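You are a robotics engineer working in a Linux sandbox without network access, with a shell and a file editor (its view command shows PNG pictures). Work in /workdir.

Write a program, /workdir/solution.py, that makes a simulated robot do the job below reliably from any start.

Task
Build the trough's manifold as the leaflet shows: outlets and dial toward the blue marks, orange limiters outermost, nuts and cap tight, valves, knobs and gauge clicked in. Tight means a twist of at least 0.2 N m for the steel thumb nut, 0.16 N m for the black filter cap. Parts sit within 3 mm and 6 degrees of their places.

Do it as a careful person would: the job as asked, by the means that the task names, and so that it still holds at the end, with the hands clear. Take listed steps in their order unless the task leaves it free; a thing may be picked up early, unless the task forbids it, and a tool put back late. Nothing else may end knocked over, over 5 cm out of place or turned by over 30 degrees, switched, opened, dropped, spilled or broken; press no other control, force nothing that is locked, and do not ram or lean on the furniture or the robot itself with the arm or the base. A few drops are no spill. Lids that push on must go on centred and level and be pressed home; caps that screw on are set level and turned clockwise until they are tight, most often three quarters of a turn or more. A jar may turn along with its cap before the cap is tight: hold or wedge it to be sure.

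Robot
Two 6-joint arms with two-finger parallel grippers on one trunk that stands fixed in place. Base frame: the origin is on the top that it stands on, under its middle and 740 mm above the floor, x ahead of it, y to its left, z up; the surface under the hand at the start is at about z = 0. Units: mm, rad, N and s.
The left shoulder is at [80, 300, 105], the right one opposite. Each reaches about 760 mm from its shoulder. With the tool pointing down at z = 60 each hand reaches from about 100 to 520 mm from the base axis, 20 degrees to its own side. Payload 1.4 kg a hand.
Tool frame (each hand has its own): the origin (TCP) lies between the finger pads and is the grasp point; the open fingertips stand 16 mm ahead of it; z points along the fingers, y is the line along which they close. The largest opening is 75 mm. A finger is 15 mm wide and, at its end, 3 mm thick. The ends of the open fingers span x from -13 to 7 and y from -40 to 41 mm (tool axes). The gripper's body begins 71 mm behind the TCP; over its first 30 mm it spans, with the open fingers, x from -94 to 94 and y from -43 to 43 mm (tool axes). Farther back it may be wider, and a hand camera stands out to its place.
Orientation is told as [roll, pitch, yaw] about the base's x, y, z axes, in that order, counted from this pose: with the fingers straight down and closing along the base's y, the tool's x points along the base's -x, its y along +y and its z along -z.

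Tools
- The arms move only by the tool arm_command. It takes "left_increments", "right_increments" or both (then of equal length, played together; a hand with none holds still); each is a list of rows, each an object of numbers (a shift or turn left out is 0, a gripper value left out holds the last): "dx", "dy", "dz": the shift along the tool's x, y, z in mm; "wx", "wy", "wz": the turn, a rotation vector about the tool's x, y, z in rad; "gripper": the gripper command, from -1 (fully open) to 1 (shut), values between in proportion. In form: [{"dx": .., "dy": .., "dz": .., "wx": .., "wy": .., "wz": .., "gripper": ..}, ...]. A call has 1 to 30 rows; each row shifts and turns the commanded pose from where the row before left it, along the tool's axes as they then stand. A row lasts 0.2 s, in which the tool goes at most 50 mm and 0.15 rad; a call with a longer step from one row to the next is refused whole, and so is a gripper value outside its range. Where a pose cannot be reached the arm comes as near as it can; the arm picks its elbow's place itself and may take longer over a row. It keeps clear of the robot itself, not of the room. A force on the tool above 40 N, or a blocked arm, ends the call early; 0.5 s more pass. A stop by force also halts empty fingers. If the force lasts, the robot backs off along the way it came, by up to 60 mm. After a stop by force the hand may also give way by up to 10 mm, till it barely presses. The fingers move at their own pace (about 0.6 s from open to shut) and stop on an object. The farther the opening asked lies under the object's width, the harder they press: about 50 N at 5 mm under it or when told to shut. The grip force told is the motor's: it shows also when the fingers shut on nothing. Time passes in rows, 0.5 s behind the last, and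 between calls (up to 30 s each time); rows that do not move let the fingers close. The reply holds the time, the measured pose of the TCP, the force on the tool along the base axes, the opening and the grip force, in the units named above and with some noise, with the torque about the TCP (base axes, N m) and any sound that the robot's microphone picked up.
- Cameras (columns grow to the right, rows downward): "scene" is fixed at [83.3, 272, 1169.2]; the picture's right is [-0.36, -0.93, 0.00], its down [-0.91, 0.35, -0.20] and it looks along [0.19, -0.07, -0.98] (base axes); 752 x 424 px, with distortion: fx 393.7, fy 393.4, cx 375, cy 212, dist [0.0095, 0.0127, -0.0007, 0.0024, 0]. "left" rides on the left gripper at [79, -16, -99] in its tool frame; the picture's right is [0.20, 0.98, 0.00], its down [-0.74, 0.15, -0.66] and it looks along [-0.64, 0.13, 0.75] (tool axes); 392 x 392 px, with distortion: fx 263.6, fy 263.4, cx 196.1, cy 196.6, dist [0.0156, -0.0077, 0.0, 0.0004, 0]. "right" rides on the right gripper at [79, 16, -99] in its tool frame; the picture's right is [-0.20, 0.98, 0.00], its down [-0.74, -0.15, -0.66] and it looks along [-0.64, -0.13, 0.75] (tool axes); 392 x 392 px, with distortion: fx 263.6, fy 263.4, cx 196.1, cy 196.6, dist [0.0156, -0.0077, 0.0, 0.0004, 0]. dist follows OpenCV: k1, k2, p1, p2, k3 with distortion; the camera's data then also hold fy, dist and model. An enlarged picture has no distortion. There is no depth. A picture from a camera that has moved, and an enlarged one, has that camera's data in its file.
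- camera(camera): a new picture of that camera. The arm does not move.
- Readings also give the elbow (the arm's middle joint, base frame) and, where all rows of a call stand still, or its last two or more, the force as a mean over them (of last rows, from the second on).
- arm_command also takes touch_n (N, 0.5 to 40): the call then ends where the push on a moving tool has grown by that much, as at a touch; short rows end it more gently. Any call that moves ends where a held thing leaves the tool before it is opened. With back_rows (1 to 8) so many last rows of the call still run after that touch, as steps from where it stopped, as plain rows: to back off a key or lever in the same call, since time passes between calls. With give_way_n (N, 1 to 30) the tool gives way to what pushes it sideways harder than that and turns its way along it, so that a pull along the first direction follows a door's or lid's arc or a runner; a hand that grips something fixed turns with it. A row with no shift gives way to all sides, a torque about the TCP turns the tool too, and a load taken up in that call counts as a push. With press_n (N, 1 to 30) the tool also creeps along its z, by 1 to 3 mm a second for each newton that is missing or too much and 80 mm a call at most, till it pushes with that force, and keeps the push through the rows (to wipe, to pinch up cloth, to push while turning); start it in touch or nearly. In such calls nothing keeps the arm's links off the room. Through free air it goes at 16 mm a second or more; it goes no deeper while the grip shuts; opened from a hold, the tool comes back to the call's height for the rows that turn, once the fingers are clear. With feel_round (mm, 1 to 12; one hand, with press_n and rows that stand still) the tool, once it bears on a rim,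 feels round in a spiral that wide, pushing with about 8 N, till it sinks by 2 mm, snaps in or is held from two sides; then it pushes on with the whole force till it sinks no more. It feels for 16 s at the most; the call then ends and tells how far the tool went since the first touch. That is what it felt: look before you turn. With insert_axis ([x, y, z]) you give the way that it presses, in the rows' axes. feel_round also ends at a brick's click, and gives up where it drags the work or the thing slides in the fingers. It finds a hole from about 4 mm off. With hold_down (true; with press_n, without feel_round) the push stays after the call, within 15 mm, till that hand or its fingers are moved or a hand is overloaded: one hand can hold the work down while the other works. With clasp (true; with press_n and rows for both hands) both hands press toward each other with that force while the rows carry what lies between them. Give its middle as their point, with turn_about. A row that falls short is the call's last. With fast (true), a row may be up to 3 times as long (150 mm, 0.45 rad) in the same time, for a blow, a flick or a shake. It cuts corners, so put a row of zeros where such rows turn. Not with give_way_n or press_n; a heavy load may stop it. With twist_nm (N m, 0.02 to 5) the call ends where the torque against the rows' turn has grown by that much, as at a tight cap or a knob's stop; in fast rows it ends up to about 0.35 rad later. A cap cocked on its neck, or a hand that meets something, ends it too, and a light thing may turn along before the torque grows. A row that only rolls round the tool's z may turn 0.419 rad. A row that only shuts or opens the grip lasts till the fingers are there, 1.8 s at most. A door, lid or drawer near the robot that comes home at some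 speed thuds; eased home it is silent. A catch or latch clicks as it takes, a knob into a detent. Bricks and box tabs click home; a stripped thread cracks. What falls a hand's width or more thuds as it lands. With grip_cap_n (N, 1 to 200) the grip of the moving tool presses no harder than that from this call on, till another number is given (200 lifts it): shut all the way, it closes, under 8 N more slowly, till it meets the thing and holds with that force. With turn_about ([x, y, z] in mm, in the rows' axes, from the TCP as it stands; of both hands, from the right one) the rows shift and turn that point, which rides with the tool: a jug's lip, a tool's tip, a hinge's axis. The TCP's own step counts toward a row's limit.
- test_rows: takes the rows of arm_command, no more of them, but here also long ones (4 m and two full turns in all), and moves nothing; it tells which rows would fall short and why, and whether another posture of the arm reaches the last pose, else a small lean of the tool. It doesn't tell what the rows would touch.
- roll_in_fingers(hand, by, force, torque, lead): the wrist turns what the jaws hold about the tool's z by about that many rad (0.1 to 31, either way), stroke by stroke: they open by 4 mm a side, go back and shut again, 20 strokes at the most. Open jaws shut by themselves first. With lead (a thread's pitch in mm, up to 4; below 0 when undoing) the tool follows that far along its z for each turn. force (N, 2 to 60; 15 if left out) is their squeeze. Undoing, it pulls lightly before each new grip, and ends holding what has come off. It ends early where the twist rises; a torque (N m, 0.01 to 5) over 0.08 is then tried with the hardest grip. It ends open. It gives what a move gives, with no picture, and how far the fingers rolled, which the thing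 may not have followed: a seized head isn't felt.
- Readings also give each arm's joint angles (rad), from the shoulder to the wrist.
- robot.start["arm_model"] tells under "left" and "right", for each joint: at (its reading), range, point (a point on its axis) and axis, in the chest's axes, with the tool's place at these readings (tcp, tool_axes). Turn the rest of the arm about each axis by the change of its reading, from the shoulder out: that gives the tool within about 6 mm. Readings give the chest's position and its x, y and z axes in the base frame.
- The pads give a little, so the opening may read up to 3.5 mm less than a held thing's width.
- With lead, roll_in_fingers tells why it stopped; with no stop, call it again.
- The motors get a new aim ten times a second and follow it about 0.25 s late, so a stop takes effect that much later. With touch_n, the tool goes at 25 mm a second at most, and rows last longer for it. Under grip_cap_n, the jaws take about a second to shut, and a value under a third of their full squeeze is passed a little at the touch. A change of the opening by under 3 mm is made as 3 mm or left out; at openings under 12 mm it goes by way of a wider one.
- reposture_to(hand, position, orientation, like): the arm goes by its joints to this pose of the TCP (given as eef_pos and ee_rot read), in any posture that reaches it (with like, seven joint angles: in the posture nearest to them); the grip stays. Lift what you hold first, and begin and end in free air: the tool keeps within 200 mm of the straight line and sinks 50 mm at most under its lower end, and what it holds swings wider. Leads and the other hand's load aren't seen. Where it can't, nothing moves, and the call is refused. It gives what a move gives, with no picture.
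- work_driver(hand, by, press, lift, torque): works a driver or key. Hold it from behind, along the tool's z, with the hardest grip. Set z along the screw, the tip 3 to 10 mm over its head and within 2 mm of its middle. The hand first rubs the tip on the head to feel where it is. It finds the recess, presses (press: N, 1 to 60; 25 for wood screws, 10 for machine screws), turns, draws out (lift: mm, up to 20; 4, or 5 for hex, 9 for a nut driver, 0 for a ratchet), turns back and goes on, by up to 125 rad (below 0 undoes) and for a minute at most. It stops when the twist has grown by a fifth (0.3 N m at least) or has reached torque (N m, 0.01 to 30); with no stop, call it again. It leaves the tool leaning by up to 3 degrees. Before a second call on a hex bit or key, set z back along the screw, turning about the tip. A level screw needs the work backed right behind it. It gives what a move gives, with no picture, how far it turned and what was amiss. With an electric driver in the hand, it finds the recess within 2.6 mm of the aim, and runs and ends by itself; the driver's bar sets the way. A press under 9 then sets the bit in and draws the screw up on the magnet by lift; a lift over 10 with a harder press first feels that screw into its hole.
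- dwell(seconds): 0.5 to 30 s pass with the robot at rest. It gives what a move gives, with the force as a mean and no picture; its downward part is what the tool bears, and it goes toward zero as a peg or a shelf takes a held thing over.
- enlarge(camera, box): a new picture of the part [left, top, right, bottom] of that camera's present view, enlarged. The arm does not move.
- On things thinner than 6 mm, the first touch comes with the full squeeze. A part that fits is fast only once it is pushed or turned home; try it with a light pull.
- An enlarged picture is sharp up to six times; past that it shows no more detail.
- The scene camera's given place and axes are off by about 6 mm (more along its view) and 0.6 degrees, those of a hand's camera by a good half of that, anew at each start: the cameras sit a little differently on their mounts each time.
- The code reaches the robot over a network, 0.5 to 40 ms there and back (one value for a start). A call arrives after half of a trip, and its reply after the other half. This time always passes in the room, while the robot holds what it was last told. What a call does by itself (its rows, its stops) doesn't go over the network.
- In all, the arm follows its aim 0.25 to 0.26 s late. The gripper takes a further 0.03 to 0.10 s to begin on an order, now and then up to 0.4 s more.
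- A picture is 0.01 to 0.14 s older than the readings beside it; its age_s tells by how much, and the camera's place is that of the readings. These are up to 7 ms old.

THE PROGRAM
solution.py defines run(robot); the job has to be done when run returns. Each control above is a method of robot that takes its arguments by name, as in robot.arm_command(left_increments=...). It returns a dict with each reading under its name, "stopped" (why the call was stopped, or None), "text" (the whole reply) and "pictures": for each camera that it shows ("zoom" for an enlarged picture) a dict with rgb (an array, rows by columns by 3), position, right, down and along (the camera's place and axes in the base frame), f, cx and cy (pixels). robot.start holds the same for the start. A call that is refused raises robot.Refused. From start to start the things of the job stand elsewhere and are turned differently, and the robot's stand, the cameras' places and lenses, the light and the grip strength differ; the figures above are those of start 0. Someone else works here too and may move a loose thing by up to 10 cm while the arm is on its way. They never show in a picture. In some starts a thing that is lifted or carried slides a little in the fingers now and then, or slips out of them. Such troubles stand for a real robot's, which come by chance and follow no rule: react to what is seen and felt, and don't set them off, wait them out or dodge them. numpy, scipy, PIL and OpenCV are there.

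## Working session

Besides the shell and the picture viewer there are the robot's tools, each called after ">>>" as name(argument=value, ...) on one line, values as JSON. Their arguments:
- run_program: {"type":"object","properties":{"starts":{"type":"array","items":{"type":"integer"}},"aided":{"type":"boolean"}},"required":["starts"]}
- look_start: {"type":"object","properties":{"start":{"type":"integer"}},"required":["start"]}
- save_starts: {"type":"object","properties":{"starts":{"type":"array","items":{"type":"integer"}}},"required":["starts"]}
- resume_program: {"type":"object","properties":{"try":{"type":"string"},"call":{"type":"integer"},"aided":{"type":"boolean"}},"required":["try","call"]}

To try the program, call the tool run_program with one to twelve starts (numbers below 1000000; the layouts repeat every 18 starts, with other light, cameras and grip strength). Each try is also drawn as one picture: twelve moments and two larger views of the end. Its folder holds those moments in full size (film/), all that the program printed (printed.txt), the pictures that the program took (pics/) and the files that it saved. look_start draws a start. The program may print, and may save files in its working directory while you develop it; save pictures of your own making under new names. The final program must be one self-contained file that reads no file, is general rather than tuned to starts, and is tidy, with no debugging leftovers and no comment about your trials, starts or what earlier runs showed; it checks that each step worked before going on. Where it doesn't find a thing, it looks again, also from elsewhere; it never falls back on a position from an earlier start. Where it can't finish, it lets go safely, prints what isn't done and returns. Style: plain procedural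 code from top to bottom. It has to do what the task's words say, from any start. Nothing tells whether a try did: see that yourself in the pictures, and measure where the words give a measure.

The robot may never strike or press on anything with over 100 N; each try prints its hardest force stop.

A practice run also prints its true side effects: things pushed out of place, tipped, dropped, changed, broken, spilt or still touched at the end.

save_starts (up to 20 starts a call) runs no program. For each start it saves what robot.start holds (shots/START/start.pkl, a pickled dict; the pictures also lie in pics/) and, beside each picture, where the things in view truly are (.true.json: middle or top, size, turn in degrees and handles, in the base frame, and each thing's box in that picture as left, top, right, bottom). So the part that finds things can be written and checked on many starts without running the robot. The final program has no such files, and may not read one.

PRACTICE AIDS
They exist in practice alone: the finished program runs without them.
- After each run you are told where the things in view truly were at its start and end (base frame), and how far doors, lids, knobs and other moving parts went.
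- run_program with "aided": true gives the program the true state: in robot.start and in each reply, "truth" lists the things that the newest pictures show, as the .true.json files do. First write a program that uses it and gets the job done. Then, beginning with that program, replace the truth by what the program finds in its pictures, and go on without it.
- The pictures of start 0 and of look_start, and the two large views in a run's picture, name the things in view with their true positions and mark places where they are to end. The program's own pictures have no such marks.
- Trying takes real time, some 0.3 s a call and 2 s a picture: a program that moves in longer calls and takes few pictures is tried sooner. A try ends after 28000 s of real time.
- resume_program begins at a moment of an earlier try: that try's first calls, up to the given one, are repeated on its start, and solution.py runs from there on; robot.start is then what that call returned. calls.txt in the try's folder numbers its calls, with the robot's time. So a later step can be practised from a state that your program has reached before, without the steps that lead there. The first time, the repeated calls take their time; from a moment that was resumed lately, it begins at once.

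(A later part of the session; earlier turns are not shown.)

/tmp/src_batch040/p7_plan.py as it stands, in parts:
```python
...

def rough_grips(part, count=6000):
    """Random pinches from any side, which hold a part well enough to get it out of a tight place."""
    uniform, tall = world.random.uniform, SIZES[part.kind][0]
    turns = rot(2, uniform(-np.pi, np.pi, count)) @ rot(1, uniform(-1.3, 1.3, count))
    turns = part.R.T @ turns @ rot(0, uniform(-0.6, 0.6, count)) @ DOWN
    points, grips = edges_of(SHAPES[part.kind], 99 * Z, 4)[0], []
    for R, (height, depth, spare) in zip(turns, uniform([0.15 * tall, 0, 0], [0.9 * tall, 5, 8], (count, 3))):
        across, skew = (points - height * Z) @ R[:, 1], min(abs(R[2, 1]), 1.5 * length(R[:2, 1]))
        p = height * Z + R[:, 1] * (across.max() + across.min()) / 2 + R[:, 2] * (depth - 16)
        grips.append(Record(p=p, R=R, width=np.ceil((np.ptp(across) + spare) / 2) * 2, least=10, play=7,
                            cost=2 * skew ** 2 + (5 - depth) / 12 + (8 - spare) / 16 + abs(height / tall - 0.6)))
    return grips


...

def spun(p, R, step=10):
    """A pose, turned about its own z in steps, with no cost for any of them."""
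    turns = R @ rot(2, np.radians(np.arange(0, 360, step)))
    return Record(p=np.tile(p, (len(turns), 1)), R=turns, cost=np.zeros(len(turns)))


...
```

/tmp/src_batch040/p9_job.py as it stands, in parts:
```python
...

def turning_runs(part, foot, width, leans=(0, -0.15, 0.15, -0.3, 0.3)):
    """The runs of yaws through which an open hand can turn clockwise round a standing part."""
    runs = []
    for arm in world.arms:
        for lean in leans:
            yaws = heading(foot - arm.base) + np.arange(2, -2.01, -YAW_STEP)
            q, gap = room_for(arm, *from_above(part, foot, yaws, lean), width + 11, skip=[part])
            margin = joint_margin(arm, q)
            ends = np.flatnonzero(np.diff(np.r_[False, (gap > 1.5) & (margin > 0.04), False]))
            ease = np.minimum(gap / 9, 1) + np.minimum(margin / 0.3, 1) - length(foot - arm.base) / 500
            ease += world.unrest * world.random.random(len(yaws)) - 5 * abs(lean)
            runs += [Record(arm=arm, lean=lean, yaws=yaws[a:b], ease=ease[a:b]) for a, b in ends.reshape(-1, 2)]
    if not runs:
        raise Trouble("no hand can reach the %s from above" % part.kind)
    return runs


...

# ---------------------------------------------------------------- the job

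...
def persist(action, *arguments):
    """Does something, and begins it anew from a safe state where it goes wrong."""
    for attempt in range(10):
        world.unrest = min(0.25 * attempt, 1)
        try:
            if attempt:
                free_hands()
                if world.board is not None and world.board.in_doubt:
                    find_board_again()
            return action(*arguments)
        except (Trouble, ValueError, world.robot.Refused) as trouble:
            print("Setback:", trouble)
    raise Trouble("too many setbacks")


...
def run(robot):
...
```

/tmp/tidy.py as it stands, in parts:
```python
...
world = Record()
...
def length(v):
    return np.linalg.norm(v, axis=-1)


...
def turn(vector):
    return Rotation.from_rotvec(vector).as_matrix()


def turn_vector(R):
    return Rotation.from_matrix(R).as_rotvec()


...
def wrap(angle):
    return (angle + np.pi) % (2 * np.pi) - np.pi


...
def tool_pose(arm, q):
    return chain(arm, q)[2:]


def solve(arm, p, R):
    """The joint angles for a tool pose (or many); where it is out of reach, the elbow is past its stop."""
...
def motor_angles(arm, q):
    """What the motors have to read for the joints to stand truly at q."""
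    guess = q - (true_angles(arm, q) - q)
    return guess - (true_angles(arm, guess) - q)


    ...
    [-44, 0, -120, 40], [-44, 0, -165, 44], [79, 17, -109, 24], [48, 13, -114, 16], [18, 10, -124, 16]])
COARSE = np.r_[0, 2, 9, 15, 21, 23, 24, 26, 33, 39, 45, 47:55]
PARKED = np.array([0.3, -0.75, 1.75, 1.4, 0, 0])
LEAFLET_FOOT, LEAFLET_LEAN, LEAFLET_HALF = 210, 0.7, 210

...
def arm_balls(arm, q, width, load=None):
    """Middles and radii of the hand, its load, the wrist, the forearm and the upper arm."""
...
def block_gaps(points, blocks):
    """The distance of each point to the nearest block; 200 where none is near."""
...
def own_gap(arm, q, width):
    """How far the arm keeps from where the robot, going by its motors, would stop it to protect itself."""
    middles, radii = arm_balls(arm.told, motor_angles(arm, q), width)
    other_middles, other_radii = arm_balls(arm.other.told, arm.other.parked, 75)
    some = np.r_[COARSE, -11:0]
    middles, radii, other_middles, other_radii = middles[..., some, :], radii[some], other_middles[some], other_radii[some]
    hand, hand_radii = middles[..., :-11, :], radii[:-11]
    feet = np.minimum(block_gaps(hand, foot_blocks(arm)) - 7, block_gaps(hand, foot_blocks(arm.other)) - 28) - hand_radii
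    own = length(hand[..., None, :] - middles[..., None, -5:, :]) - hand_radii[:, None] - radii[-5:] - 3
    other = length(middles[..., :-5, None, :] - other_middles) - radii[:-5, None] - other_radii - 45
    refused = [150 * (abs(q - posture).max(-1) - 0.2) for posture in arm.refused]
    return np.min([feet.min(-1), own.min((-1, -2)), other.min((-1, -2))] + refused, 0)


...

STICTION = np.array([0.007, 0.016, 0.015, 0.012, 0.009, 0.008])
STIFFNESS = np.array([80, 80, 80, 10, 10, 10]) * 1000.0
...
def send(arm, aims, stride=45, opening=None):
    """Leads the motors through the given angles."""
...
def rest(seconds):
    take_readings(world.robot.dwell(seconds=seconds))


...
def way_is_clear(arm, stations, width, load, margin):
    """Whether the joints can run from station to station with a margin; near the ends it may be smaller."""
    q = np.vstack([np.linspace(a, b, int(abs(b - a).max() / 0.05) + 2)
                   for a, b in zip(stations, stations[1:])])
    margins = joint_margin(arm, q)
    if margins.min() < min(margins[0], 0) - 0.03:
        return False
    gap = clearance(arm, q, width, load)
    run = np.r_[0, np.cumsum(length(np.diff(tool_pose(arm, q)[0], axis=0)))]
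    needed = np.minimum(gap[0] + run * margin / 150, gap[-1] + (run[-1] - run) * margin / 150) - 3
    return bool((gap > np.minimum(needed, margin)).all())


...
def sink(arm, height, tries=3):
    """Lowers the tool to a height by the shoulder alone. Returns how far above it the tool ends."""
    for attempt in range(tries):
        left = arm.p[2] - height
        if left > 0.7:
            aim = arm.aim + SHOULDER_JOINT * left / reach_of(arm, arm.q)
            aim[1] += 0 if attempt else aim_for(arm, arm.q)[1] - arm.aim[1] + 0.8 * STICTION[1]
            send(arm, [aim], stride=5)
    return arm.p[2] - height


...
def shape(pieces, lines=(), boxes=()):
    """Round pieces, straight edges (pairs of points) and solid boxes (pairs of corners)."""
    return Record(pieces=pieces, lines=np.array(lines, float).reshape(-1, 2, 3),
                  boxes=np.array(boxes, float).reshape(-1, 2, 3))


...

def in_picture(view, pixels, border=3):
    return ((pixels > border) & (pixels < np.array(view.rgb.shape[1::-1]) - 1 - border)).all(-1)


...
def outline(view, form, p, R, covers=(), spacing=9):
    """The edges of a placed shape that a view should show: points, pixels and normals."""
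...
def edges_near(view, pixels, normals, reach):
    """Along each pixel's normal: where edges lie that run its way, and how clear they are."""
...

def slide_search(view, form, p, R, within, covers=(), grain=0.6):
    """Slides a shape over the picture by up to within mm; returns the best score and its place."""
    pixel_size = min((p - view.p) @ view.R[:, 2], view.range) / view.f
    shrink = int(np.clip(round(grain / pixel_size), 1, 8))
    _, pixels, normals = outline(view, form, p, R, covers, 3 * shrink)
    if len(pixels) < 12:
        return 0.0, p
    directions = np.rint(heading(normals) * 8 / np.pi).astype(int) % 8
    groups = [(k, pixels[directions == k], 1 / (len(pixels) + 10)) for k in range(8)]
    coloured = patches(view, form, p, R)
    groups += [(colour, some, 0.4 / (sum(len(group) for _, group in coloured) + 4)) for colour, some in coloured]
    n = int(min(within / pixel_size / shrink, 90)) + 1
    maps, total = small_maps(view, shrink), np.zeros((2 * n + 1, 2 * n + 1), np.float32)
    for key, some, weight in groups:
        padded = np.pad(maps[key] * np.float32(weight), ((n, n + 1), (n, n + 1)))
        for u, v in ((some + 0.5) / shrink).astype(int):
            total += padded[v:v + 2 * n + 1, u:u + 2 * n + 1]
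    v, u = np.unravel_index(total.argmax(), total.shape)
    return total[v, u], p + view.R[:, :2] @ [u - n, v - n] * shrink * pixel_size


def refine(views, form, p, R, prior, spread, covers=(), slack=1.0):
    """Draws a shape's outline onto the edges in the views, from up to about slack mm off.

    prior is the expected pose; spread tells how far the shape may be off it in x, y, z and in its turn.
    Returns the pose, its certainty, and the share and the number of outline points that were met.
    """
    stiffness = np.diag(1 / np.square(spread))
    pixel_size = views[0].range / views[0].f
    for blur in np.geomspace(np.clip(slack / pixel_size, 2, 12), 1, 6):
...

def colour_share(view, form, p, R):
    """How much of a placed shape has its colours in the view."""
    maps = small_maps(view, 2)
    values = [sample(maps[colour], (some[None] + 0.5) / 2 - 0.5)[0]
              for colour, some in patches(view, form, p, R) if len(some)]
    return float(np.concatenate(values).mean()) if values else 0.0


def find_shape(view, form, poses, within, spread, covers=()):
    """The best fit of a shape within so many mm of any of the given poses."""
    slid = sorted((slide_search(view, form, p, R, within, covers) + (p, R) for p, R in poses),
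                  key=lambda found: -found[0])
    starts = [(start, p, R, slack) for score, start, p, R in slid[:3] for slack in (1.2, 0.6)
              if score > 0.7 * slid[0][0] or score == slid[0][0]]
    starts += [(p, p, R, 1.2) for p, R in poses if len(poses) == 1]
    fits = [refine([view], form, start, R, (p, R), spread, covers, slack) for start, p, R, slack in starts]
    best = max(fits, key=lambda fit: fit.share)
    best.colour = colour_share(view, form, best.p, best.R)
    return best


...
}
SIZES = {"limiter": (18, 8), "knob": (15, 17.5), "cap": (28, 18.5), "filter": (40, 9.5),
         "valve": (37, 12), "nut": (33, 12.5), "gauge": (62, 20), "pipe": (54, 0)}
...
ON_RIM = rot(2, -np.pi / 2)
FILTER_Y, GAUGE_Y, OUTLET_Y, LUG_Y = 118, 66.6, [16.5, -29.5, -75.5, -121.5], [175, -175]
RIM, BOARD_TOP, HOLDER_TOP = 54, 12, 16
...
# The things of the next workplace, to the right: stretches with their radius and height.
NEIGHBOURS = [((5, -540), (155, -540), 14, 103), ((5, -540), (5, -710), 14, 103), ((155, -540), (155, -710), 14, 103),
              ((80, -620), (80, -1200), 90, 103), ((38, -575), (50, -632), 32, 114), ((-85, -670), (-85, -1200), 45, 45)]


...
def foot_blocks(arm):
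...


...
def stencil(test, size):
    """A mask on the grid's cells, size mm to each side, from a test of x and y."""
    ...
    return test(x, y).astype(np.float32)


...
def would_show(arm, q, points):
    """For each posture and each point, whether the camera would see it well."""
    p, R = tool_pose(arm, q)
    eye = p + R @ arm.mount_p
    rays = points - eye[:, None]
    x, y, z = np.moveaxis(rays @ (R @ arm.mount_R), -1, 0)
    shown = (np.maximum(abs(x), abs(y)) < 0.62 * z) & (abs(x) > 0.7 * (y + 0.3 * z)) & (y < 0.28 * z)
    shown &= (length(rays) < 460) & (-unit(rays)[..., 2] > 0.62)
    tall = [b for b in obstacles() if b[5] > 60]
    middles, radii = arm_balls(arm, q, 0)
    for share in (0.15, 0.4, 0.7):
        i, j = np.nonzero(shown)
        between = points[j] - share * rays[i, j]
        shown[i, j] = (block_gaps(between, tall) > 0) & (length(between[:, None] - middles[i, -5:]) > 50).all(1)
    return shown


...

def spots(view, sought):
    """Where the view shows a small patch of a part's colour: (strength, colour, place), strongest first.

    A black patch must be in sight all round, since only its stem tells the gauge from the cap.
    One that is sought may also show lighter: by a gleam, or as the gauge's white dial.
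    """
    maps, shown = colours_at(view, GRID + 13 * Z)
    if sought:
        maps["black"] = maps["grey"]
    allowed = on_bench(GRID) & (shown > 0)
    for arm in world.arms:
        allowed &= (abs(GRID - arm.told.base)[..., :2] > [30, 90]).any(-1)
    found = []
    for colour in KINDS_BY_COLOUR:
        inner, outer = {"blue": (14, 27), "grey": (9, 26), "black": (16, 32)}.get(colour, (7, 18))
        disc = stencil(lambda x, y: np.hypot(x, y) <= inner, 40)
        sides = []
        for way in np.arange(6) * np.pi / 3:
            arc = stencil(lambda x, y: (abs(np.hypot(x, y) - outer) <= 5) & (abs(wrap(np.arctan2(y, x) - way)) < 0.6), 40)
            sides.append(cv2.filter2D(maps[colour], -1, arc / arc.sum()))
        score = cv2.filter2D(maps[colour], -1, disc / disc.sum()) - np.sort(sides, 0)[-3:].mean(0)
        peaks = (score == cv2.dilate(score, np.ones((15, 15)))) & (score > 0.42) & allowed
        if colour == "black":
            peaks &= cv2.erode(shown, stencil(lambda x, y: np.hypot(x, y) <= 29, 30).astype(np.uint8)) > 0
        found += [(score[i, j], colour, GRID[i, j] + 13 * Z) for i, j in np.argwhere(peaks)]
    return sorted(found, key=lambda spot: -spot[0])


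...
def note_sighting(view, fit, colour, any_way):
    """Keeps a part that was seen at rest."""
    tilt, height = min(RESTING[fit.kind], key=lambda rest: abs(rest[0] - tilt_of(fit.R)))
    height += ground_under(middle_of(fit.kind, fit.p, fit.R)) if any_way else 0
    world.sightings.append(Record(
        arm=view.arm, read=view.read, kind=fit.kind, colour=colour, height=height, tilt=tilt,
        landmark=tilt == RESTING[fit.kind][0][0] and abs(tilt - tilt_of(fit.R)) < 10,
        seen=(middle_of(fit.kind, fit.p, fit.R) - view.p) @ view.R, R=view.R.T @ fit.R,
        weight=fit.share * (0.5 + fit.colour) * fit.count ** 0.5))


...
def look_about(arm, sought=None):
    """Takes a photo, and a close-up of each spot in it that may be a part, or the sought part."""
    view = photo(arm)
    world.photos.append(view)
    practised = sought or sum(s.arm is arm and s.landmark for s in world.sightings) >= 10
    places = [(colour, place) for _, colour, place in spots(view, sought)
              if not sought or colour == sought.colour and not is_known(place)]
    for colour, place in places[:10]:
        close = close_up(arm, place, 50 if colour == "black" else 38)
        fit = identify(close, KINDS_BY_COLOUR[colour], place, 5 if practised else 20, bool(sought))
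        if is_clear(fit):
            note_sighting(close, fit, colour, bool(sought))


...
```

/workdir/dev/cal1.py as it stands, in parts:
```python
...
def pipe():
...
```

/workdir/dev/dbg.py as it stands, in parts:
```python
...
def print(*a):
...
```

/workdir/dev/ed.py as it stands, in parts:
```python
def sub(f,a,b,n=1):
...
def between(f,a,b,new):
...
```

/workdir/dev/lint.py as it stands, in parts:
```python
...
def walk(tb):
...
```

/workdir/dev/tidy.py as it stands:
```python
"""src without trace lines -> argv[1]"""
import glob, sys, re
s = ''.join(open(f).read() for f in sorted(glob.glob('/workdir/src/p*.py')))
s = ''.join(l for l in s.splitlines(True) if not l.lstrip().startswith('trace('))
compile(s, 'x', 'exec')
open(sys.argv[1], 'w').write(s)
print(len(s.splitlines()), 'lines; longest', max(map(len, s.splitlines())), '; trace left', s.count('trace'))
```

```bash
cd /workdir; sed 's/#[0-9]*//g' runs/040_start206/trace.txt | awk '/CHECKPOINT 04cap/,/CHECKPOINT 05/' | cut -c1-150 | head -120
```

```text
=== CHECKPOINT 04cap t 1087.4 cpu 217
cap left 3.0 [389.4 618.6   0. ] 0 0 0 0 1087.4
  settled [ 0.  -0.2 -1.8] [ 2.  3.  1. -0.  6.  3.]
  see cap [ 0.2 -2.1  1.3] 0.85 0.82 137
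  settled [0.7 0.1 0.8] [-0.  1. -5.  3.  2. -4.]
  sunk [ 0.5 -0.7  3.2]
  down [ 0.6 -0.5  2.7]
  gripped cap 36.3 20.2
  held [0.3 0.6 0.1] [ 3. -7.  0.] 0.83 117 36.3
  settled [-0.4 -0.1 -1.6] [-3.  1.  5. -3. -5. -3.]
  held [-0. -0.  0.] [ 1. -0.  0.] 0.87 122 36.3
  site [-4.4 -1.   4. ] [  4. -12.   4.] 0.74 138
  settled [-0.   0.5  0.9] [ 1. -5.  2. -2. -0.  2.]
  held [ 0.1  0.  -0.1] [-2.  2. -0.] 0.87 122 36.3
  site [ 0.9  0.5 -0.8] [-6.  8. -5.] 0.82 82
  settled [-0.5 -0.3 -0.4] [-3. -1.  3. -1. -4. -1.]
  entry [2.9]
  stir
  entry [6.5]
  aside [2.  0.9]
screw cap left 31
  settled [ 0.2  0.9 -0.7] [ 6. -1.  4. -4.  5.  3.]
  site [-3.5 -0.2  3.6] [ 2. -2.  2.] 0.78 81
  see cap [ 1.2  0.3 -2.9] 0.9 0.99 157
  stands [ 0.2  0.2 -0.9] 47.8 0.5 -0.1
  settled [-0.1  0.1 -0.4] [ 1. -1.  3. -3.  1. -3.]
  sunk [0.3 0.2 0.8]
  down [ 0.2 -0.1  0.7]
   idle [ 0.9 -0.4  0.1]
  gripped cap 35.6 21.3
   twist [ 4.  -0.6] [1.  7.2] [ 0.9 -0.9  0. ]
   twist [7.  0.5] [1.  7.2] [ 0.8 -0.4  0. ]
   twist [ 5.  -4.4] [1.  7.2] [ 1.4 -0.4  0. ]
   twist [5.  4.5] [1.  7.2] [ 1.5  0.2 -0.1]
   idle [-1.3  0.4  0.1]
  gripped cap 35.8 21.1
   twist [9.  9.5] [1.  2.4] [ 1.1 -0.2  0.1]
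   twist [7.  4.3] [1.  2.4] [ 1.  -0.3  0.2]
   twist [11.   3.4] [1.  2.4] [ 1.3 -0.8 -0.3]
   twist [6.  8.4] [1.  2.4] [ 0.6 -0.1 -0.3]
   idle [ 0.6 -0.6  0.7]
  gripped cap 36.1 20.5
   twist [4.  6.1] [4.  3.9] [ 0.1 -1.5  0.1]
   twist [1.  7.1] [4.  3.9] [-0.2 -0.5  0.1]
   twist [1.  3.1] [4.  3.9] [-0.2  0.6 -0. ]
   twist [3.  4.1] [4.  3.9] [ 0.9  0.9 -0.1]
   idle [-1.4  0.8  1.2]
  gripped cap 36.3 20.3
   twist [4.  8.4] [1.  1.2] [1.2 0.3 1.1]
   twist [5.  7.4] [1.  1.2] [ 1.4 -0.4  1.3]
   twist [9.  6.5] [1.  1.2] [ 0.8 -1.2  1.2]
   twist [ 4.  13.3] [1.  1.2] [ 0.2 -0.6  1. ]
   idle [-1.   0.1  1.2]
  gripped cap 36.1 20.5
   twist [1. 8.] [4.  1.7] [-0.8 -1.   1.3]
   twist [5.  6.8] [4.  1.7] [-1.2  0.1  1. ]
   twist [3.  6.3] [4.  1.7] [-0.3  0.6  1.1]
   twist [33.  29.4] [4.  1.7] [-0.1  1.6  0.6]
  settled [-1.6 -0.2  2.3] [-2. -7. -3. 10. -3.  1.]
   idle [-0.8  0.3 -0.8]
  gripped cap 36.1 20.3
   twist [ 9.  17.8] [ 5.  -0.4] [ 1.6  0.8 -1.4]
  halted stopped in row 7 (left hand): the held thing left the tool; the commanded pose is now the measured one [] [-0.1, 0.19, 1.76, 1.08, 0.01, 0.04
  settled [-5.3  1.2  0.1] [ 3.  1. -3. 25. -4.  0.]
   idle [-1.  -0.3  0.5]
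  gripped cap 36.0 20.1
   twist [12.  19.1] [3.  3.5] [ 0.4  0.2 -0.4]
   twist [10.  13.3] [3.  3.5] [ 9.9 -1.8 -0.3]
  halted stopped in row 6 (left hand): the held thing left the tool; the commanded pose is now the measured one [] [-0.2, 0.16, 1.81, 1.11, 0.05, 0.62
  settled [-2.7  3.5  0.7] [  5.  -1.  -4.  15. -15.   7.]
   idle [-0.8  1.8 -0.8]
  gripped cap 36.1 20.4
   twist [15.  15.2] [5.  3.1] [ 0.7  2.7 -1.6]
  halted stopped in row 7 (left hand): the held thing left the tool; the commanded pose is now the measured one [] [-0.1, 0.21, 1.75, 1.1, 0.01, 0.04]
  settled [-5.1  0.3  0.5] [-2.  2. -6. 28. -7. -1.]
   idle [-1.2  0.8 -0.1]
  gripped cap 36.1 20.6
   twist [ 8.  12.6] [6.  3.4] [-1.6  0.9 -1. ]
  halted stopped in row 7 (left hand): the held thing left the tool; the commanded pose is now the measured one [] [-0.09, 0.2, 1.75, 1.1, 0.0, 0.04]
!! Setback: the cap is not tight @ 1335.9 pic 252
screw cap left 31
  settled [-5.1  0.6 -0.1] [ 1.  4.  1. 21.  1.  3.]
  site [-5.4  0.2  4. ] [ 2. -2.  6.] 0.71 78
  see cap [ 1.4  0.3 -3.1] 0.92 1.0 160
  stands [ 0.3  0.1 -0.7] 43.3 0.4 -0.3
  settled [-2.   0.2  0.9] [-1.  2. -4. 13. -3. -1.]
  sunk [ 1.8 -0.2  0.5]
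  down [ 1.7 -0.1  0.7]
   idle [-0.2  0.1 -1. ]
  gripped cap 35.6 21.8
   twist [10.  25.5] [8.  4.6] [ 2.8  0.2 -2.2]
   twist [-12.    0.8] [8.  4.6] [20.9 -3.6 -2.5]
  halted stopped in row 1 (left hand): the held thing left the tool; the commanded pose is now the measured one [] [-0.11, 0.19, 1.77, 1.1, -0.0, 0.07
   idle [ 0.7  0.4 -0.9]
  gripped cap 35.8 21.0
   twist [ 8.  14.8] [2.  5.8] [-1.6  0.2 -1.6]
   twist [27.  29.8] [2.  5.8] [-0.3 -0.2 -2. ]
   twist [40.  43.6] [2.  5.8] [-1.2 -1.4 -2.1]
  site [-5.   0.2  3.4] [-1.  1.  5.] 0.78 60
  see cap [ 0.6 -0.7 -2.2] 0.9 0.99 157
  stands [ 0.2 -0.1 -0.7] 43.3 0.5 -0.3
=== CHECKPOINT 05limiter t 1386.5 cpu 220
```

```bash
cd /workdir; sed 's/\(#[0-9]*\)\(#[0-9]*\)*/\1/g' runs/040_start214/trace.txt | awk '/CHECKPOINT 16/,/CHECKPOINT 18/' | cut -c1-150 | head -120
```

```text
=== CHECKPOINT 16knob t 2458.6 cpu 403
knob right 1.3 [ 631.  -478.6    0. ] 0 0 38 38 2458.6
  settled [-0.3 -1.5  0.6] [-3.  2. -6.  6. -0.  4.]
#414  see knob [-3.1 -2.8 -0.5] 0.92 0.89 160
  settled [-1.6 -0.6 -3.6] [ -2.  -4.  22. -17.   1.  -1.]
  sunk [ 0.5 -0.4 -0.8]
  down [ 0.3 -1.  -1.1]
  gripped knob 33.8 46.6
#415  held [ 0.3 -0.1 -1.2] [ 9.  5. -7.] 0.77 120 33.8
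  settled [-0.7 -0.7  0.7] [-1. -0. -4.  8. -0. -5.]
#416  held [ 0. -0. -0.] [ 1.  1. -0.] 0.82 128 33.8
#417  site [-6.1 -3.1  1.3] [-1.  3. -1.] 0.86 210
  settled [1.1 0.4 0.9] [-1.  4. -5.  0. -3. -1.]
#418  held [-0.  0.  0.] [ 1. -2. -1.] 0.82 129 33.8
#419  site [-0.1 -0.  -0.2] [ 0. -0. -1.] 0.84 195
  settled [ 0.7 -0.5  0.7] [-4.  2. -4.  2. -3. -2.]
  entry [3.4]
  depth [3.5]
  stir
  entry [9.1]
  depth [8.6]
  aside [-0.4 -1.7]
  settled [-0.7  0.7  0.2] [ 2. -1.  1.  1. -1.  4.]
#420  site [-6.3 -1.7  0.1] [4. 4. 5.] 0.78 113
#421  see knob [-0.2 -0.4  0.1] 0.96 0.89 206
  stands [-0.2 -0.   0.7] 73.7 0.4 -0.3
  settled [-0.6  0.1  0.7] [ 2. -1. -2.  4.  2. -2.]
  sunk [ 0.2 -0.5  1.5]
  down [-0.2 -0.5  1.4]
  gripped knob 33.5 46.3
    heard: snap
  pressed 14 True 0.2
#422  site [-6.8 -1.3  0.4] [3. 4. 6.] 0.78 113
#423  see knob [-0.3 -0.2 -1.8] 0.96 0.89 207
  stands [-0.3 -0.  -1.4] 72.3 0.5 -0.3
=== CHECKPOINT 17gauge t 2546.0 cpu 406
gauge left 2.6 [94.9 77.7 11.9] 92 90 44 45 2546.0
  settled [-1.7  1.  -0.5] [ -7.  -3.   2.   2.  -5. -11.]
#424  see gauge [ 0.9  0.2 -0.4] 0.87 0.85 143
  settled [ 0.3 -0.2 -0.9] [ 1.  2.  4. -8. -1. -3.]
  sunk [-0.  -0.3  0.6]
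  down [-0.1 -0.4  0.6]
  gripped gauge 38.7 45.7
#425  held [-0.3 -1.1 -1.5] [ 4. -8. -6.] 0.75 123 38.7
#426  held [-0.2  0.1  0.2] [ 6. -2. -4.] 0.69 113 38.7
  settled [-0.3 -0.5  1. ] [-2. -2. -3.  5. -1. -1.]
#428  found gauge [184.4  45.2  11.9] 90 40 58 15
gauge left 3.0 [184.4  45.2  11.9] 92 0 12 80 2602.7
  settled [-0.7 -1.7  1.8] [-1. -3. -5.  1.  6.  4.]
#438  see gauge [-0.3 -0.8  0.3] 0.81 1.0 151
  settled [-0.7  0.6 -0.5] [-0.  2.  0.  3.  2.  1.]
  sunk [ 1.5 -0.2  2.7]
  down [1.5 0.1 2.4]
  gripped gauge 38.7 45.8
#439  held [ 0.6  0.1 -0.7] [-8. -0. 10.] 0.81 149 38.7
  settled [ 0.6 -0.3  0.5] [ 2.  4. -3. -2.  6.  3.]
#440  held [-0.4 -0.1  0.8] [ 6. -4. -2.] 0.66 119 38.7
#441  site [-6.3  0.4  0.6] [-6.  6. 17.] 0.4 89
!! Setback: the board is not where it had been @ 2642.4 pic 442
#442  held [ 0.4  0.  -0.7] [-5.  4.  2.] 0.81 148 38.7
  settled [-0.6  0.1  0.3] [-1. -4.  5. -3.  0. -2.]
#450board [331.1 -38.4  12. ] [1000.     7.3    0. ] 0.7941784601233126
#452  found gauge [182.9  43.9  11.8] 90 40 52 14
gauge left 2.9 [182.9  43.9  11.8] 91 0 11 80 2731.1
  settled [-0.1 -0.3  0.6] [ 1.  1. -4.  4.  1. -6.]
#458  see gauge [ 0.2 -0.1  0.4] 0.8 0.98 149
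  settled [-1.3 -0.1 -0.6] [-3.  4. -2.  3.  0. -3.]
  sunk [ 0.6 -1.3 -0.2]
  down [ 0.3 -1.  -1.1]
  gripped gauge 38.7 45.4
#459  held [ 1.  -1.  -0.4] [-7. -1. 13.] 0.81 145 38.7
  settled [-0.2  0.3  0.1] [ 1. -2.  1.  1.  0. -1.]
#460  held [-0.1 -0.2  0.3] [ 6. -1. -3.] 0.71 129 38.7
#461  site [-4.1 -1.4  0.5] [-4. -0. -7.] 0.65 145
  settled [-1.5  1.4 -0.8] [ 3. -8.  5.  7.  4.  2.]
#462  held [ 0.1 -0.1 -0.2] [-3.  3. -3.] 0.73 133 38.7
#463  site [-0.4  0.7  0.1] [0. 4. 3.] 0.62 150
  settled [ 1.6 -0.5 -0.5] [  1.  10.  -2. -10.  -2.  -4.]
  settled [ 0.3 -0.7 -0.2] [ -1.   6.   1. -12.   1.  -2.]
  entry [6.4]
  aside [ 0.9 -0.7]
#464  site [-3.1 -2.5  1.3] [ 0. -3. -4.] 0.82 255
#465  see gauge [ 0.1 -1.3 -1. ] 0.85 0.8 147
  stands [-0.3 -0.2  0.3] 46.3 0.1 -70.4
  dial -0.75 -0.73
  settled [-0.3  0.  -0.5] [-1.  5. -5.  6. -1. -0.]
#467  site [-0.5 -3.7  2.6] [ 6. -8. -1.] 0.87 153
#468  see gauge [ 0.2  0.6 -1.9] 0.8 0.97 105
  stands [-0.1  0.4 -1.2] 45.1 0.8 -69.6
gauge left 0.35 -0.15 -1.91 -1.914 -1.926
  settled [-1.5 -0.8  2.1] [-4. -8.  3. -2.  0.  3.]
  sunk [ 1.6 -0.6  0.7]
  down [ 0.5 -1.3  0.2]
  gripped gauge 19.2 45.3
    heard: snap
  pressed 20 True 0.6
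#469  site [-1.5 -1.5  1.9] [-4. -4. -2.] 0.82 108
#470  see gauge [ 0.6 -1.1 -1.5] 0.76 0.91 96
  stands [ 0.4 -0.1  0.2] 45.3 1.0 -178.6
#471  site [-3.7 -3.6  2.8] [ 3.  1. -3.] 0.82 149
#472  see gauge [ 2.2 -0.5 -2.7] 0.82 0.91 134
  stands [ 0.2 -0.4 -0.3] 44.9 0.2 -180.0
  dial 0.75 1.78
=== CHECKPOINT 18end t 2827.7 cpu 433
```

View /workdir/runs/040_start214/film.png

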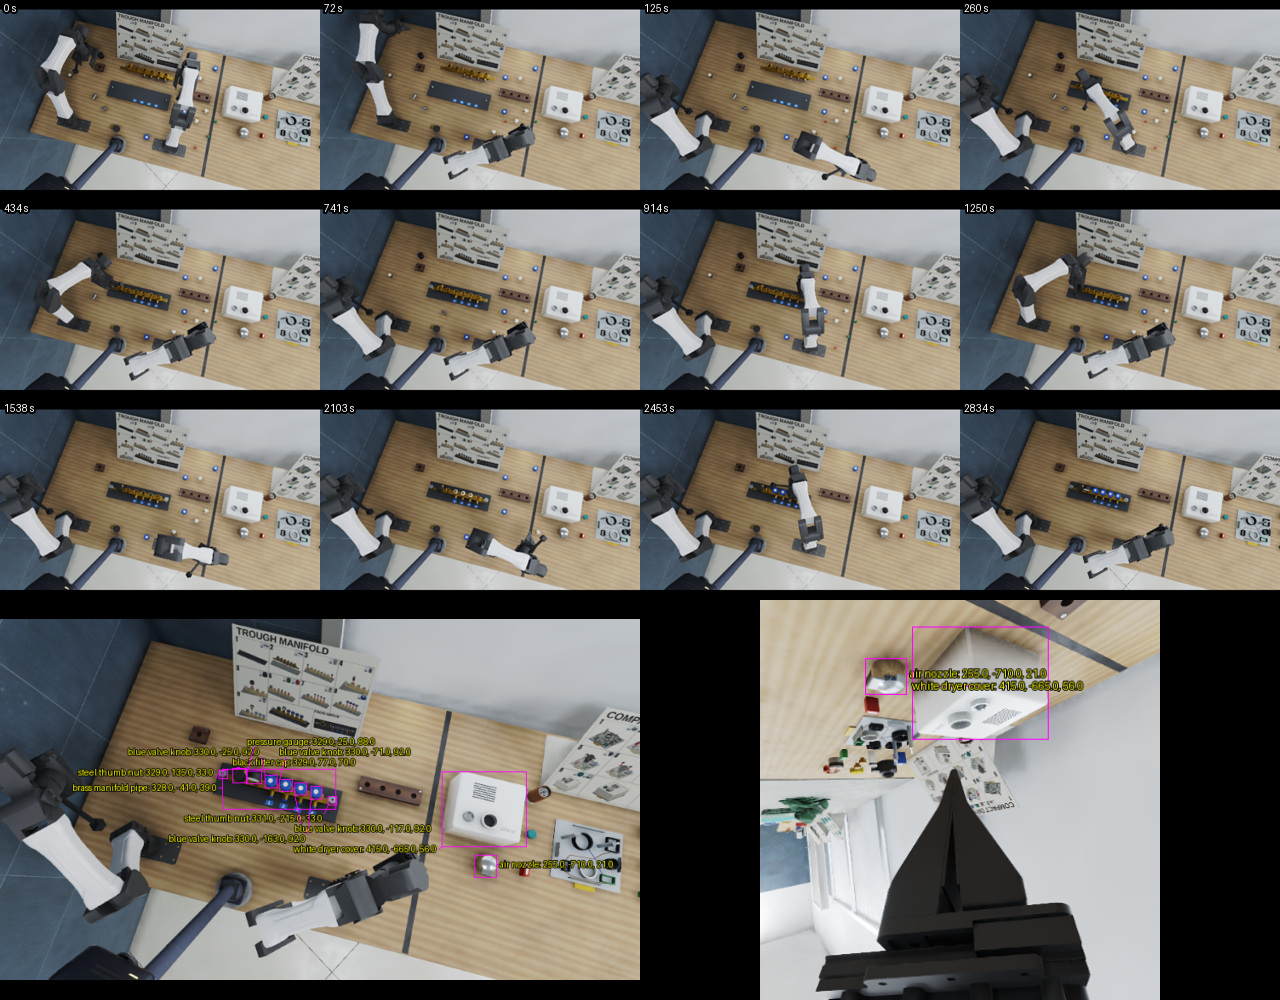

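```bash
cd /workdir; grep -l Traceback runs/03[6-9]_*/trace.txt runs/04*/trace.txt; grep -h "heard" runs/03[79]_*/trace.txt runs/04*/trace.txt | sed 's/#[0-9]*//g' | sort | uniq -c; cat > dev/lint2.py <<'E'
import ast,sys,builtins,collections
src=open(sys.argv[1]).read(); tree=ast.parse(src)
glob={n.name for n in tree.body if isinstance(n,(ast.FunctionDef,ast.ClassDef))}
for n in tree.body:
    if isinstance(n,ast.Assign): glob|={x.id for t in n.targets for x in ast.walk(t) if isinstance(x,ast.Name)}
    if isinstance(n,(ast.Import,ast.ImportFrom)): glob|={a.asname or a.name for a in n.names}
loads=collections.Counter(x.id for x in ast.walk(tree) if isinstance(x,ast.Name) and isinstance(x.ctx,ast.Load))
print('unused globals',[g for g in glob if not loads[g]])
funcs={n.name:n for n in tree.body if isinstance(n,ast.FunctionDef)}
for f in funcs.values():
    st={x.id for x in ast.walk(f) if isinstance(x,ast.Name) and isinstance(x.ctx,ast.Store)}|{x.arg for x in ast.walk(f) if isinstance(x,ast.arg)}
    st|={x.name for x in ast.walk(f) if isinstance(x,(ast.FunctionDef,ast.ExceptHandler)) and x is not f and x.name}
    ld={x.id for x in ast.walk(f) if isinstance(x,ast.Name) and isinstance(x.ctx,ast.Load)}
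    if st-ld-{'_'}: print('unused',f.name,st-ld-{'_'})
    if ld-st-glob-set(dir(builtins)): print('undefined',f.name,ld-st-glob-set(dir(builtins)))
    if st&set(funcs): print('shadows',f.name,st&set(funcs))
bare=collections.Counter(x.value.func.id for x in ast.walk(tree) if isinstance(x,ast.Expr) and isinstance(x.value,ast.Call) and isinstance(x.value.func,ast.Name))
for f in funcs.values():
    rets=[x for x in ast.walk(f) if isinstance(x,ast.Return) and x.value is not None]
    if rets and bare[f.name]==loads[f.name] and not any(isinstance(x,ast.FunctionDef) and x is not f for x in ast.walk(f)): print('result never used',f.name)
    calls=[x for x in ast.walk(tree) if isinstance(x,ast.Call) and isinstance(x.func,ast.Name) and x.func.id==f.name]
    args=[a.arg for a in f.args.args]
    for i,a in enumerate(args):
        if i>=len(args)-len(f.args.defaults) and calls and not any(len(c.args)>i or any(isinstance(s,ast.Starred) for s in c.args) or any(k.arg in (a,None) for k in c.keywords) for c in calls): print('default never overridden',f.name,a)
stored={x.attr for x in ast.walk(tree) if isinstance(x,ast.Attribute) and isinstance(x.ctx,ast.Store)}|{k.arg for x in ast.walk(tree) if isinstance(x,ast.Call) and getattr(x.func,'id','')=='Record' for k in x.keywords}
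read={x.attr for x in ast.walk(tree) if isinstance(x,ast.Attribute) and isinstance(x.ctx,ast.Load)}
print('fields never read',stored-read)
E
python dev/tidy.py /tmp/tidy.py; python dev/lint2.py /tmp/tidy.py; grep -n '.\{121,\}' /tmp/tidy.py
```

```text
    233     heard: snap
2306 lines; longest 123 ; trace left 0
unused globals []
shadows way_is_clear {'run'}
unused would_show {'radii'}
shadows note_sighting {'rest'}
shadows free_spots {'spots'}
shadows rough_move {'spots'}
shadows gripped {'grip'}
shadows take {'grip'}
shadows come_over {'run'}
shadows screw_tight {'run'}
shadows click_in {'run'}
shadows gauge_grips {'run'}
shadows aim_gauge {'grip'}
result never used sink
default never overridden in_picture border
default never overridden slide_search grain
default never overridden rough_grips count
default never overridden spun step
result never used persist
fields never read {None, 'certainty'}
238:    middles, radii, other_middles, other_radii = middles[..., some, :], radii[some], other_middles[some], other_radii[some]
240:    feet = np.minimum(block_gaps(hand, foot_blocks(arm)) - 7, block_gaps(hand, foot_blocks(arm.other)) - 28) - hand_radii
871:              ((80, -620), (80, -1200), 90, 103), ((38, -575), (50, -632), 32, 114), ((-85, -670), (-85, -1200), 45, 45)]
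1144:            arc = stencil(lambda x, y: (abs(np.hypot(x, y) - outer) <= 5) & (abs(wrap(np.arctan2(y, x) - way)) < 0.6), 40)
```

```bash
cd /workdir; export OMP_NUM_THREADS=1 OPENBLAS_NUM_THREADS=1; cat > /tmp/e.py <<'E'
exec(open('/workdir/dev/ed.py').read())
import re
# --- p2
sub('p2','''    middles, radii = arm_balls(arm.told, motor_angles(arm, q), width)
    other_middles, other_radii = arm_balls(arm.other.told, arm.other.parked, 75)
    some = np.r_[COARSE, -11:0]
    middles, radii, other_middles, other_radii = middles[..., some, :], radii[some], other_middles[some], other_radii[some]
    hand, hand_radii = middles[..., :-11, :], radii[:-11]
    feet = np.minimum(block_gaps(hand, foot_blocks(arm)) - 7, block_gaps(hand, foot_blocks(arm.other)) - 28) - hand_radii
''','''    some = np.r_[COARSE, -11:0]
    middles, radii = arm_balls(arm.told, motor_angles(arm, q), width)
    middles, radii = middles[..., some, :], radii[some]
    other_middles, other_radii = (values[some] for values in arm_balls(arm.other.told, arm.other.parked, 75))
    hand, hand_radii = middles[..., :-11, :], radii[:-11]
    feet = np.minimum(block_gaps(hand, foot_blocks(arm)) - 7, block_gaps(hand, foot_blocks(arm.other)) - 28)
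''')
sub('p2','return np.min([feet.min(-1), own.min','return np.min([(feet - hand_radii).min(-1), own.min')
sub('p2','''    run = np.r_[0, np.cumsum(length(np.diff(tool_pose(arm, q)[0], axis=0)))]
    needed = np.minimum(gap[0] + run * margin / 150, gap[-1] + (run[-1] - run) * margin / 150) - 3
''','''    gone = np.r_[0, np.cumsum(length(np.diff(tool_pose(arm, q)[0], axis=0)))]
    needed = np.minimum(gap[0] + gone * margin / 150, gap[-1] + (gone[-1] - gone) * margin / 150) - 3
''')
sub('p2','''    """Lowers the tool to a height by the shoulder alone. Returns how far above it the tool ends."""''','''    """Lowers the tool to a height by the shoulder alone."""''')
sub('p2','''            send(arm, [aim], stride=5)
    return arm.p[2] - height
''','''            send(arm, [aim], stride=5)
''')
sub('p2','''COARSE = np.r_''','''# The few balls of the hand that suffice for keeping clear of the robot itself.
COARSE = np.r_''')
sub('p2','''LEAFLET_FOOT, LEAFLET_LEAN''','''# How far behind the board the leaflet stands, how it leans back, and half its width.
LEAFLET_FOOT, LEAFLET_LEAN''')
sub('p2','''STICTION = np''','''# For each joint: how far it lags through friction, and its stiffness in N mm per rad.
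STICTION = np''')
# --- p3
sub('p3','''def in_picture(view, pixels, border=3):
    return ((pixels > border) & (pixels < np.array(view.rgb.shape[1::-1]) - 1 - border)).all(-1)''','''def in_picture(view, pixels):
    return ((pixels > 3) & (pixels < np.array(view.rgb.shape[1::-1]) - 4)).all(-1)''')
sub('p3','within, covers=(), grain=0.6):','within, covers):')
sub('p3','round(grain / pixel_size)','round(0.6 / pixel_size)')
between('p3','def refine(','def colour_share','''def refine(view, form, p, R, prior, spread, covers, slack):
    """Draws a shape's outline onto the edges in a view, from up to about slack mm off.

    prior is the expected pose; spread tells how far the shape may be off it in x, y, z and in its turn.
    Returns the pose, and the share and the number of outline points that were met.
    """
    stiffness = np.diag(1 / np.square(spread))
    pixel_size = view.range / view.f
    for blur in np.geomspace(np.clip(slack / pixel_size, 2, 12), 1, 6):
        points, pixels, normals = outline(view, form, p, R, covers, max(7, 2 * blur))
        if len(points) < 10:
            return Record(p=p, R=R, share=0.0, count=0)
        local = (points - view.p) @ view.R
        inward = -(normals * local[:, :2]).sum(1) / local[:, 2]
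        pull = np.c_[normals, inward] * view.f / local[:, 2:] @ view.R.T
        slopes = np.c_[pull, np.cross(points - p, pull)]
        places, clearness = edges_near(view, pixels, normals, 2.5 * blur)
        crowded = (length(pixels[:, None] - pixels) < 6) & (abs(normals @ normals.T) > 0.8)
        counts = 1 / crowded.sum(1)
        off, step = np.r_[prior[0] - p, turn_vector(prior[1] @ R.T)], np.zeros(6)
        for _ in range(8):
            weights = clearness * np.exp(-0.5 * np.square((places - (slopes @ step)[:, None]) / blur))
            weights *= (counts / blur ** 2 / (weights.sum(1) + 0.25))[:, None]
            certainty = slopes.T * weights.sum(1) @ slopes
            step = np.linalg.solve(certainty + stiffness, slopes.T @ (weights * places).sum(1) + stiffness @ off)
        p, R = p + step[:3], turn(step[3:]) @ R
    met = counts[((abs(places - (slopes @ step)[:, None]) < 1.4) & (clearness > 0)).any(1)].sum()
    return Record(p=p, R=R, share=met / (counts.sum() + 5), count=met)


''')
sub('p3','refine([view], form','refine(view, form')
# --- p4
sub('p4','''NEIGHBOURS = [((5, -540), (155, -540), 14, 103), ((5, -540), (5, -710), 14, 103), ((155, -540), (155, -710), 14, 103),
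              ((80, -620), (80, -1200), 90, 103), ((38, -575), (50, -632), 32, 114), ((-85, -670), (-85, -1200), 45, 45)]''','''NEIGHBOURS = [((5, -540), (155, -540), 14, 103), ((5, -540), (5, -710), 14, 103),
              ((155, -540), (155, -710), 14, 103), ((80, -620), (80, -1200), 90, 103),
              ((38, -575), (50, -632), 32, 114), ((-85, -670), (-85, -1200), 45, 45)]''')
sub('p4','SIZES = {','# Each kind\'s length and radius, and its weight in N.\nSIZES = {')
sub('p4','FILTER_Y, GAUGE_Y, OUTLET_Y, LUG_Y =','# Where the sockets and the lugs lie along the pipe.\nFILTER_Y, GAUGE_Y, OUTLET_Y, LUG_Y =')
# --- p6
sub('p6','''            arc = stencil(lambda x, y: (abs(np.hypot(x, y) - outer) <= 5) & (abs(wrap(np.arctan2(y, x) - way)) < 0.6), 40)''','''            arc = stencil(lambda x, y: (abs(np.hypot(x, y) - outer) <= 5)
                          & (abs(wrap(np.arctan2(y, x) - way)) < 0.6), 40)''')
sub('p6','middles, radii = arm_balls(arm, q, 0)\n    for share','middles, _ = arm_balls(arm, q, 0)\n    for share')
sub('p6','key=lambda rest: abs(rest[0] -','key=lambda way: abs(way[0] -')
sub('p6','def spots(view, sought)','def spots_in(view, sought)')
sub('p6','in spots(view, sought)','in spots_in(view, sought)')
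# --- p7
f='/workdir/src/p7_plan.py'; s=open(f).read()
s=re.sub(r'(?<![\w.])grip\(', 'grip_at(', s); open(f,'w').write(s)
sub('p7','''[grip_at(np.array([0, OUTLET_Y[0], tips + abs(lean) / 7]), lean, 0, width,
                     0.9''','''[grip_at(np.array([0, OUTLET_Y[0], tips + abs(lean) / 7]), lean, 0, width,
                        0.9''')
sub('p7','''def rough_grips(part, count=6000):''','''def rough_grips(part):''')
sub('p7','uniform, tall = world.random.uniform, SIZES[part.kind][0]','uniform, count, tall = world.random.uniform, 6000, SIZES[part.kind][0]')
sub('p7','def spun(p, R, step=10)','def spun(p, R)'); sub('p7','np.arange(0, 360, step)','np.arange(0, 360, 10)')
# --- p9
f='/workdir/src/p9_job.py'; s=open(f).read()
a=s.index('def turning_runs'); b=s.index('# ---------------------------------------------------------------- the job')
m=s[a:b].replace('turning_runs','turning_spans'); m=re.sub(r'\bruns\b','spans',m); m=re.sub(r'\brun\b','span',m)
open(f,'w').write(s[:a]+m+s[b:])
sub('p9','except (Trouble, ValueError, world.robot.Refused) as trouble:','except Exception as trouble:')
E
cp -r src /tmp/src_ctx11b; python /tmp/e.py; python dev/tidy.py /tmp/tidy.py; python dev/lint2.py /tmp/tidy.py; grep -n '.\{121,\}' /tmp/tidy.py; diff <(cat /tmp/src_ctx11b/p[79]*) <(cat src/p[79]*) | grep '^>' | cut -c1-140
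```

```text
2305 lines; longest 120 ; trace left 0
unused globals ['run']
result never used persist
fields never read {None}
> def grip_at(point, lean, depth, width, cost, frame=np.eye(3)):
>         return [grip_at(np.array([0, OUTLET_Y[0], tips + abs(lean) / 7]), lean, 0, width,
>                         0.9 * np.sin(yaw) ** 2 + abs(lean) / 60, rot(2, yaw))
>         return [grip_at((tips + 5 + 5.5 * np.sin(np.radians(abs(lean)))) * Z, lean, 5, width, abs(lean) / 25)
>         return flipped([grip_at((tall - crossing) * Z, lean, depth, width, 0) for lean in range(115, 156, 5)])
>         return flipped([grip_at(crossing * Z, lean, depth, GAUGE_THICK, 0, ON_RIM.T) for lean in range(35, 130, 5)])
>     grips = [grip_at(crossing * Z, lean, depth, width, 0) for lean in range(35, 130, 5)]
>         grips += [grip_at(crossing * Z, lean, depth, width, 0.1, rot(0, spin))
>         grips += [grip_at(tall / 2 * Z, lean, 4.5, tall, 0.6, rot(0, np.pi / 2)) for lean in range(38, 143, 13)]
> def rough_grips(part):
>     uniform, count, tall = world.random.uniform, 6000, SIZES[part.kind][0]
> def spun(p, R):
>     turns = R @ rot(2, np.radians(np.arange(0, 360, 10)))
> def turning_spans(part, foot, width, leans=(0, -0.15, 0.15, -0.3, 0.3)):
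>     """The spans of yaws through which an open hand can turn clockwise round a standing part."""
>     spans = []
>             spans += [Record(arm=arm, lean=lean, yaws=yaws[a:b], ease=ease[a:b]) for a, b in ends.reshape(-1, 2)]
>     if not spans:
>     return spans
> def come_over(span, part, yaw, width):
>     come_near(span.arm, *from_above(part, part.p, yaw, span.lean), width + 11)
>     find_site(span.arm, site, (SHAPES[part.kind], part.p, part.R))
>     if not seen_standing(span.arm, part, site) and not part.trusted:
>         return come_over(span, part, yaw, width)
>     spans = turning_spans(part, on_board(0, part.seat[0], home), width, [0])
>     span = max(spans, key=lambda span: len(span.yaws) + span.ease.mean() + 9 * world.unrest * world.random.random())
>     arm, yaws = span.arm, span.yaws
>     p, R = from_above(part, come_over(span, part, np.median(yaws), width), np.median(yaws))
>     span = max(turning_spans(part, part.p, width), key=lambda span: span.ease.max())
>     yaw = span.yaws[span.ease.argmax()]
>     come_down(span.arm, *from_above(part, come_over(span, part, yaw, width), yaw, span.lean))
>     shut_on(span.arm, part, width)
>     press_home(span.arm, part)
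>     for span in turning_spans(gauge, gauge.p, 40):
>                 if span.yaws[-1] <= yaw <= span.yaws[0]:
>                         by = np.clip(yaw + miss, span.yaws[-1], span.yaws[0]) - yaw
>                         cost = 9 * abs(miss - by) + 0.1 * abs(by) + width / 100 - 0.1 * span.ease.mean()
>                         grips.append(Record(span=span, yaw=yaw, width=width, by=by, cost=cost))
>         arm, lean, before = grip.span.arm, grip.span.lean, dial_miss(gauge)
>         foot = come_over(grip.span, gauge, grip.yaw, grip.width)
>         except Exception as trouble:
```

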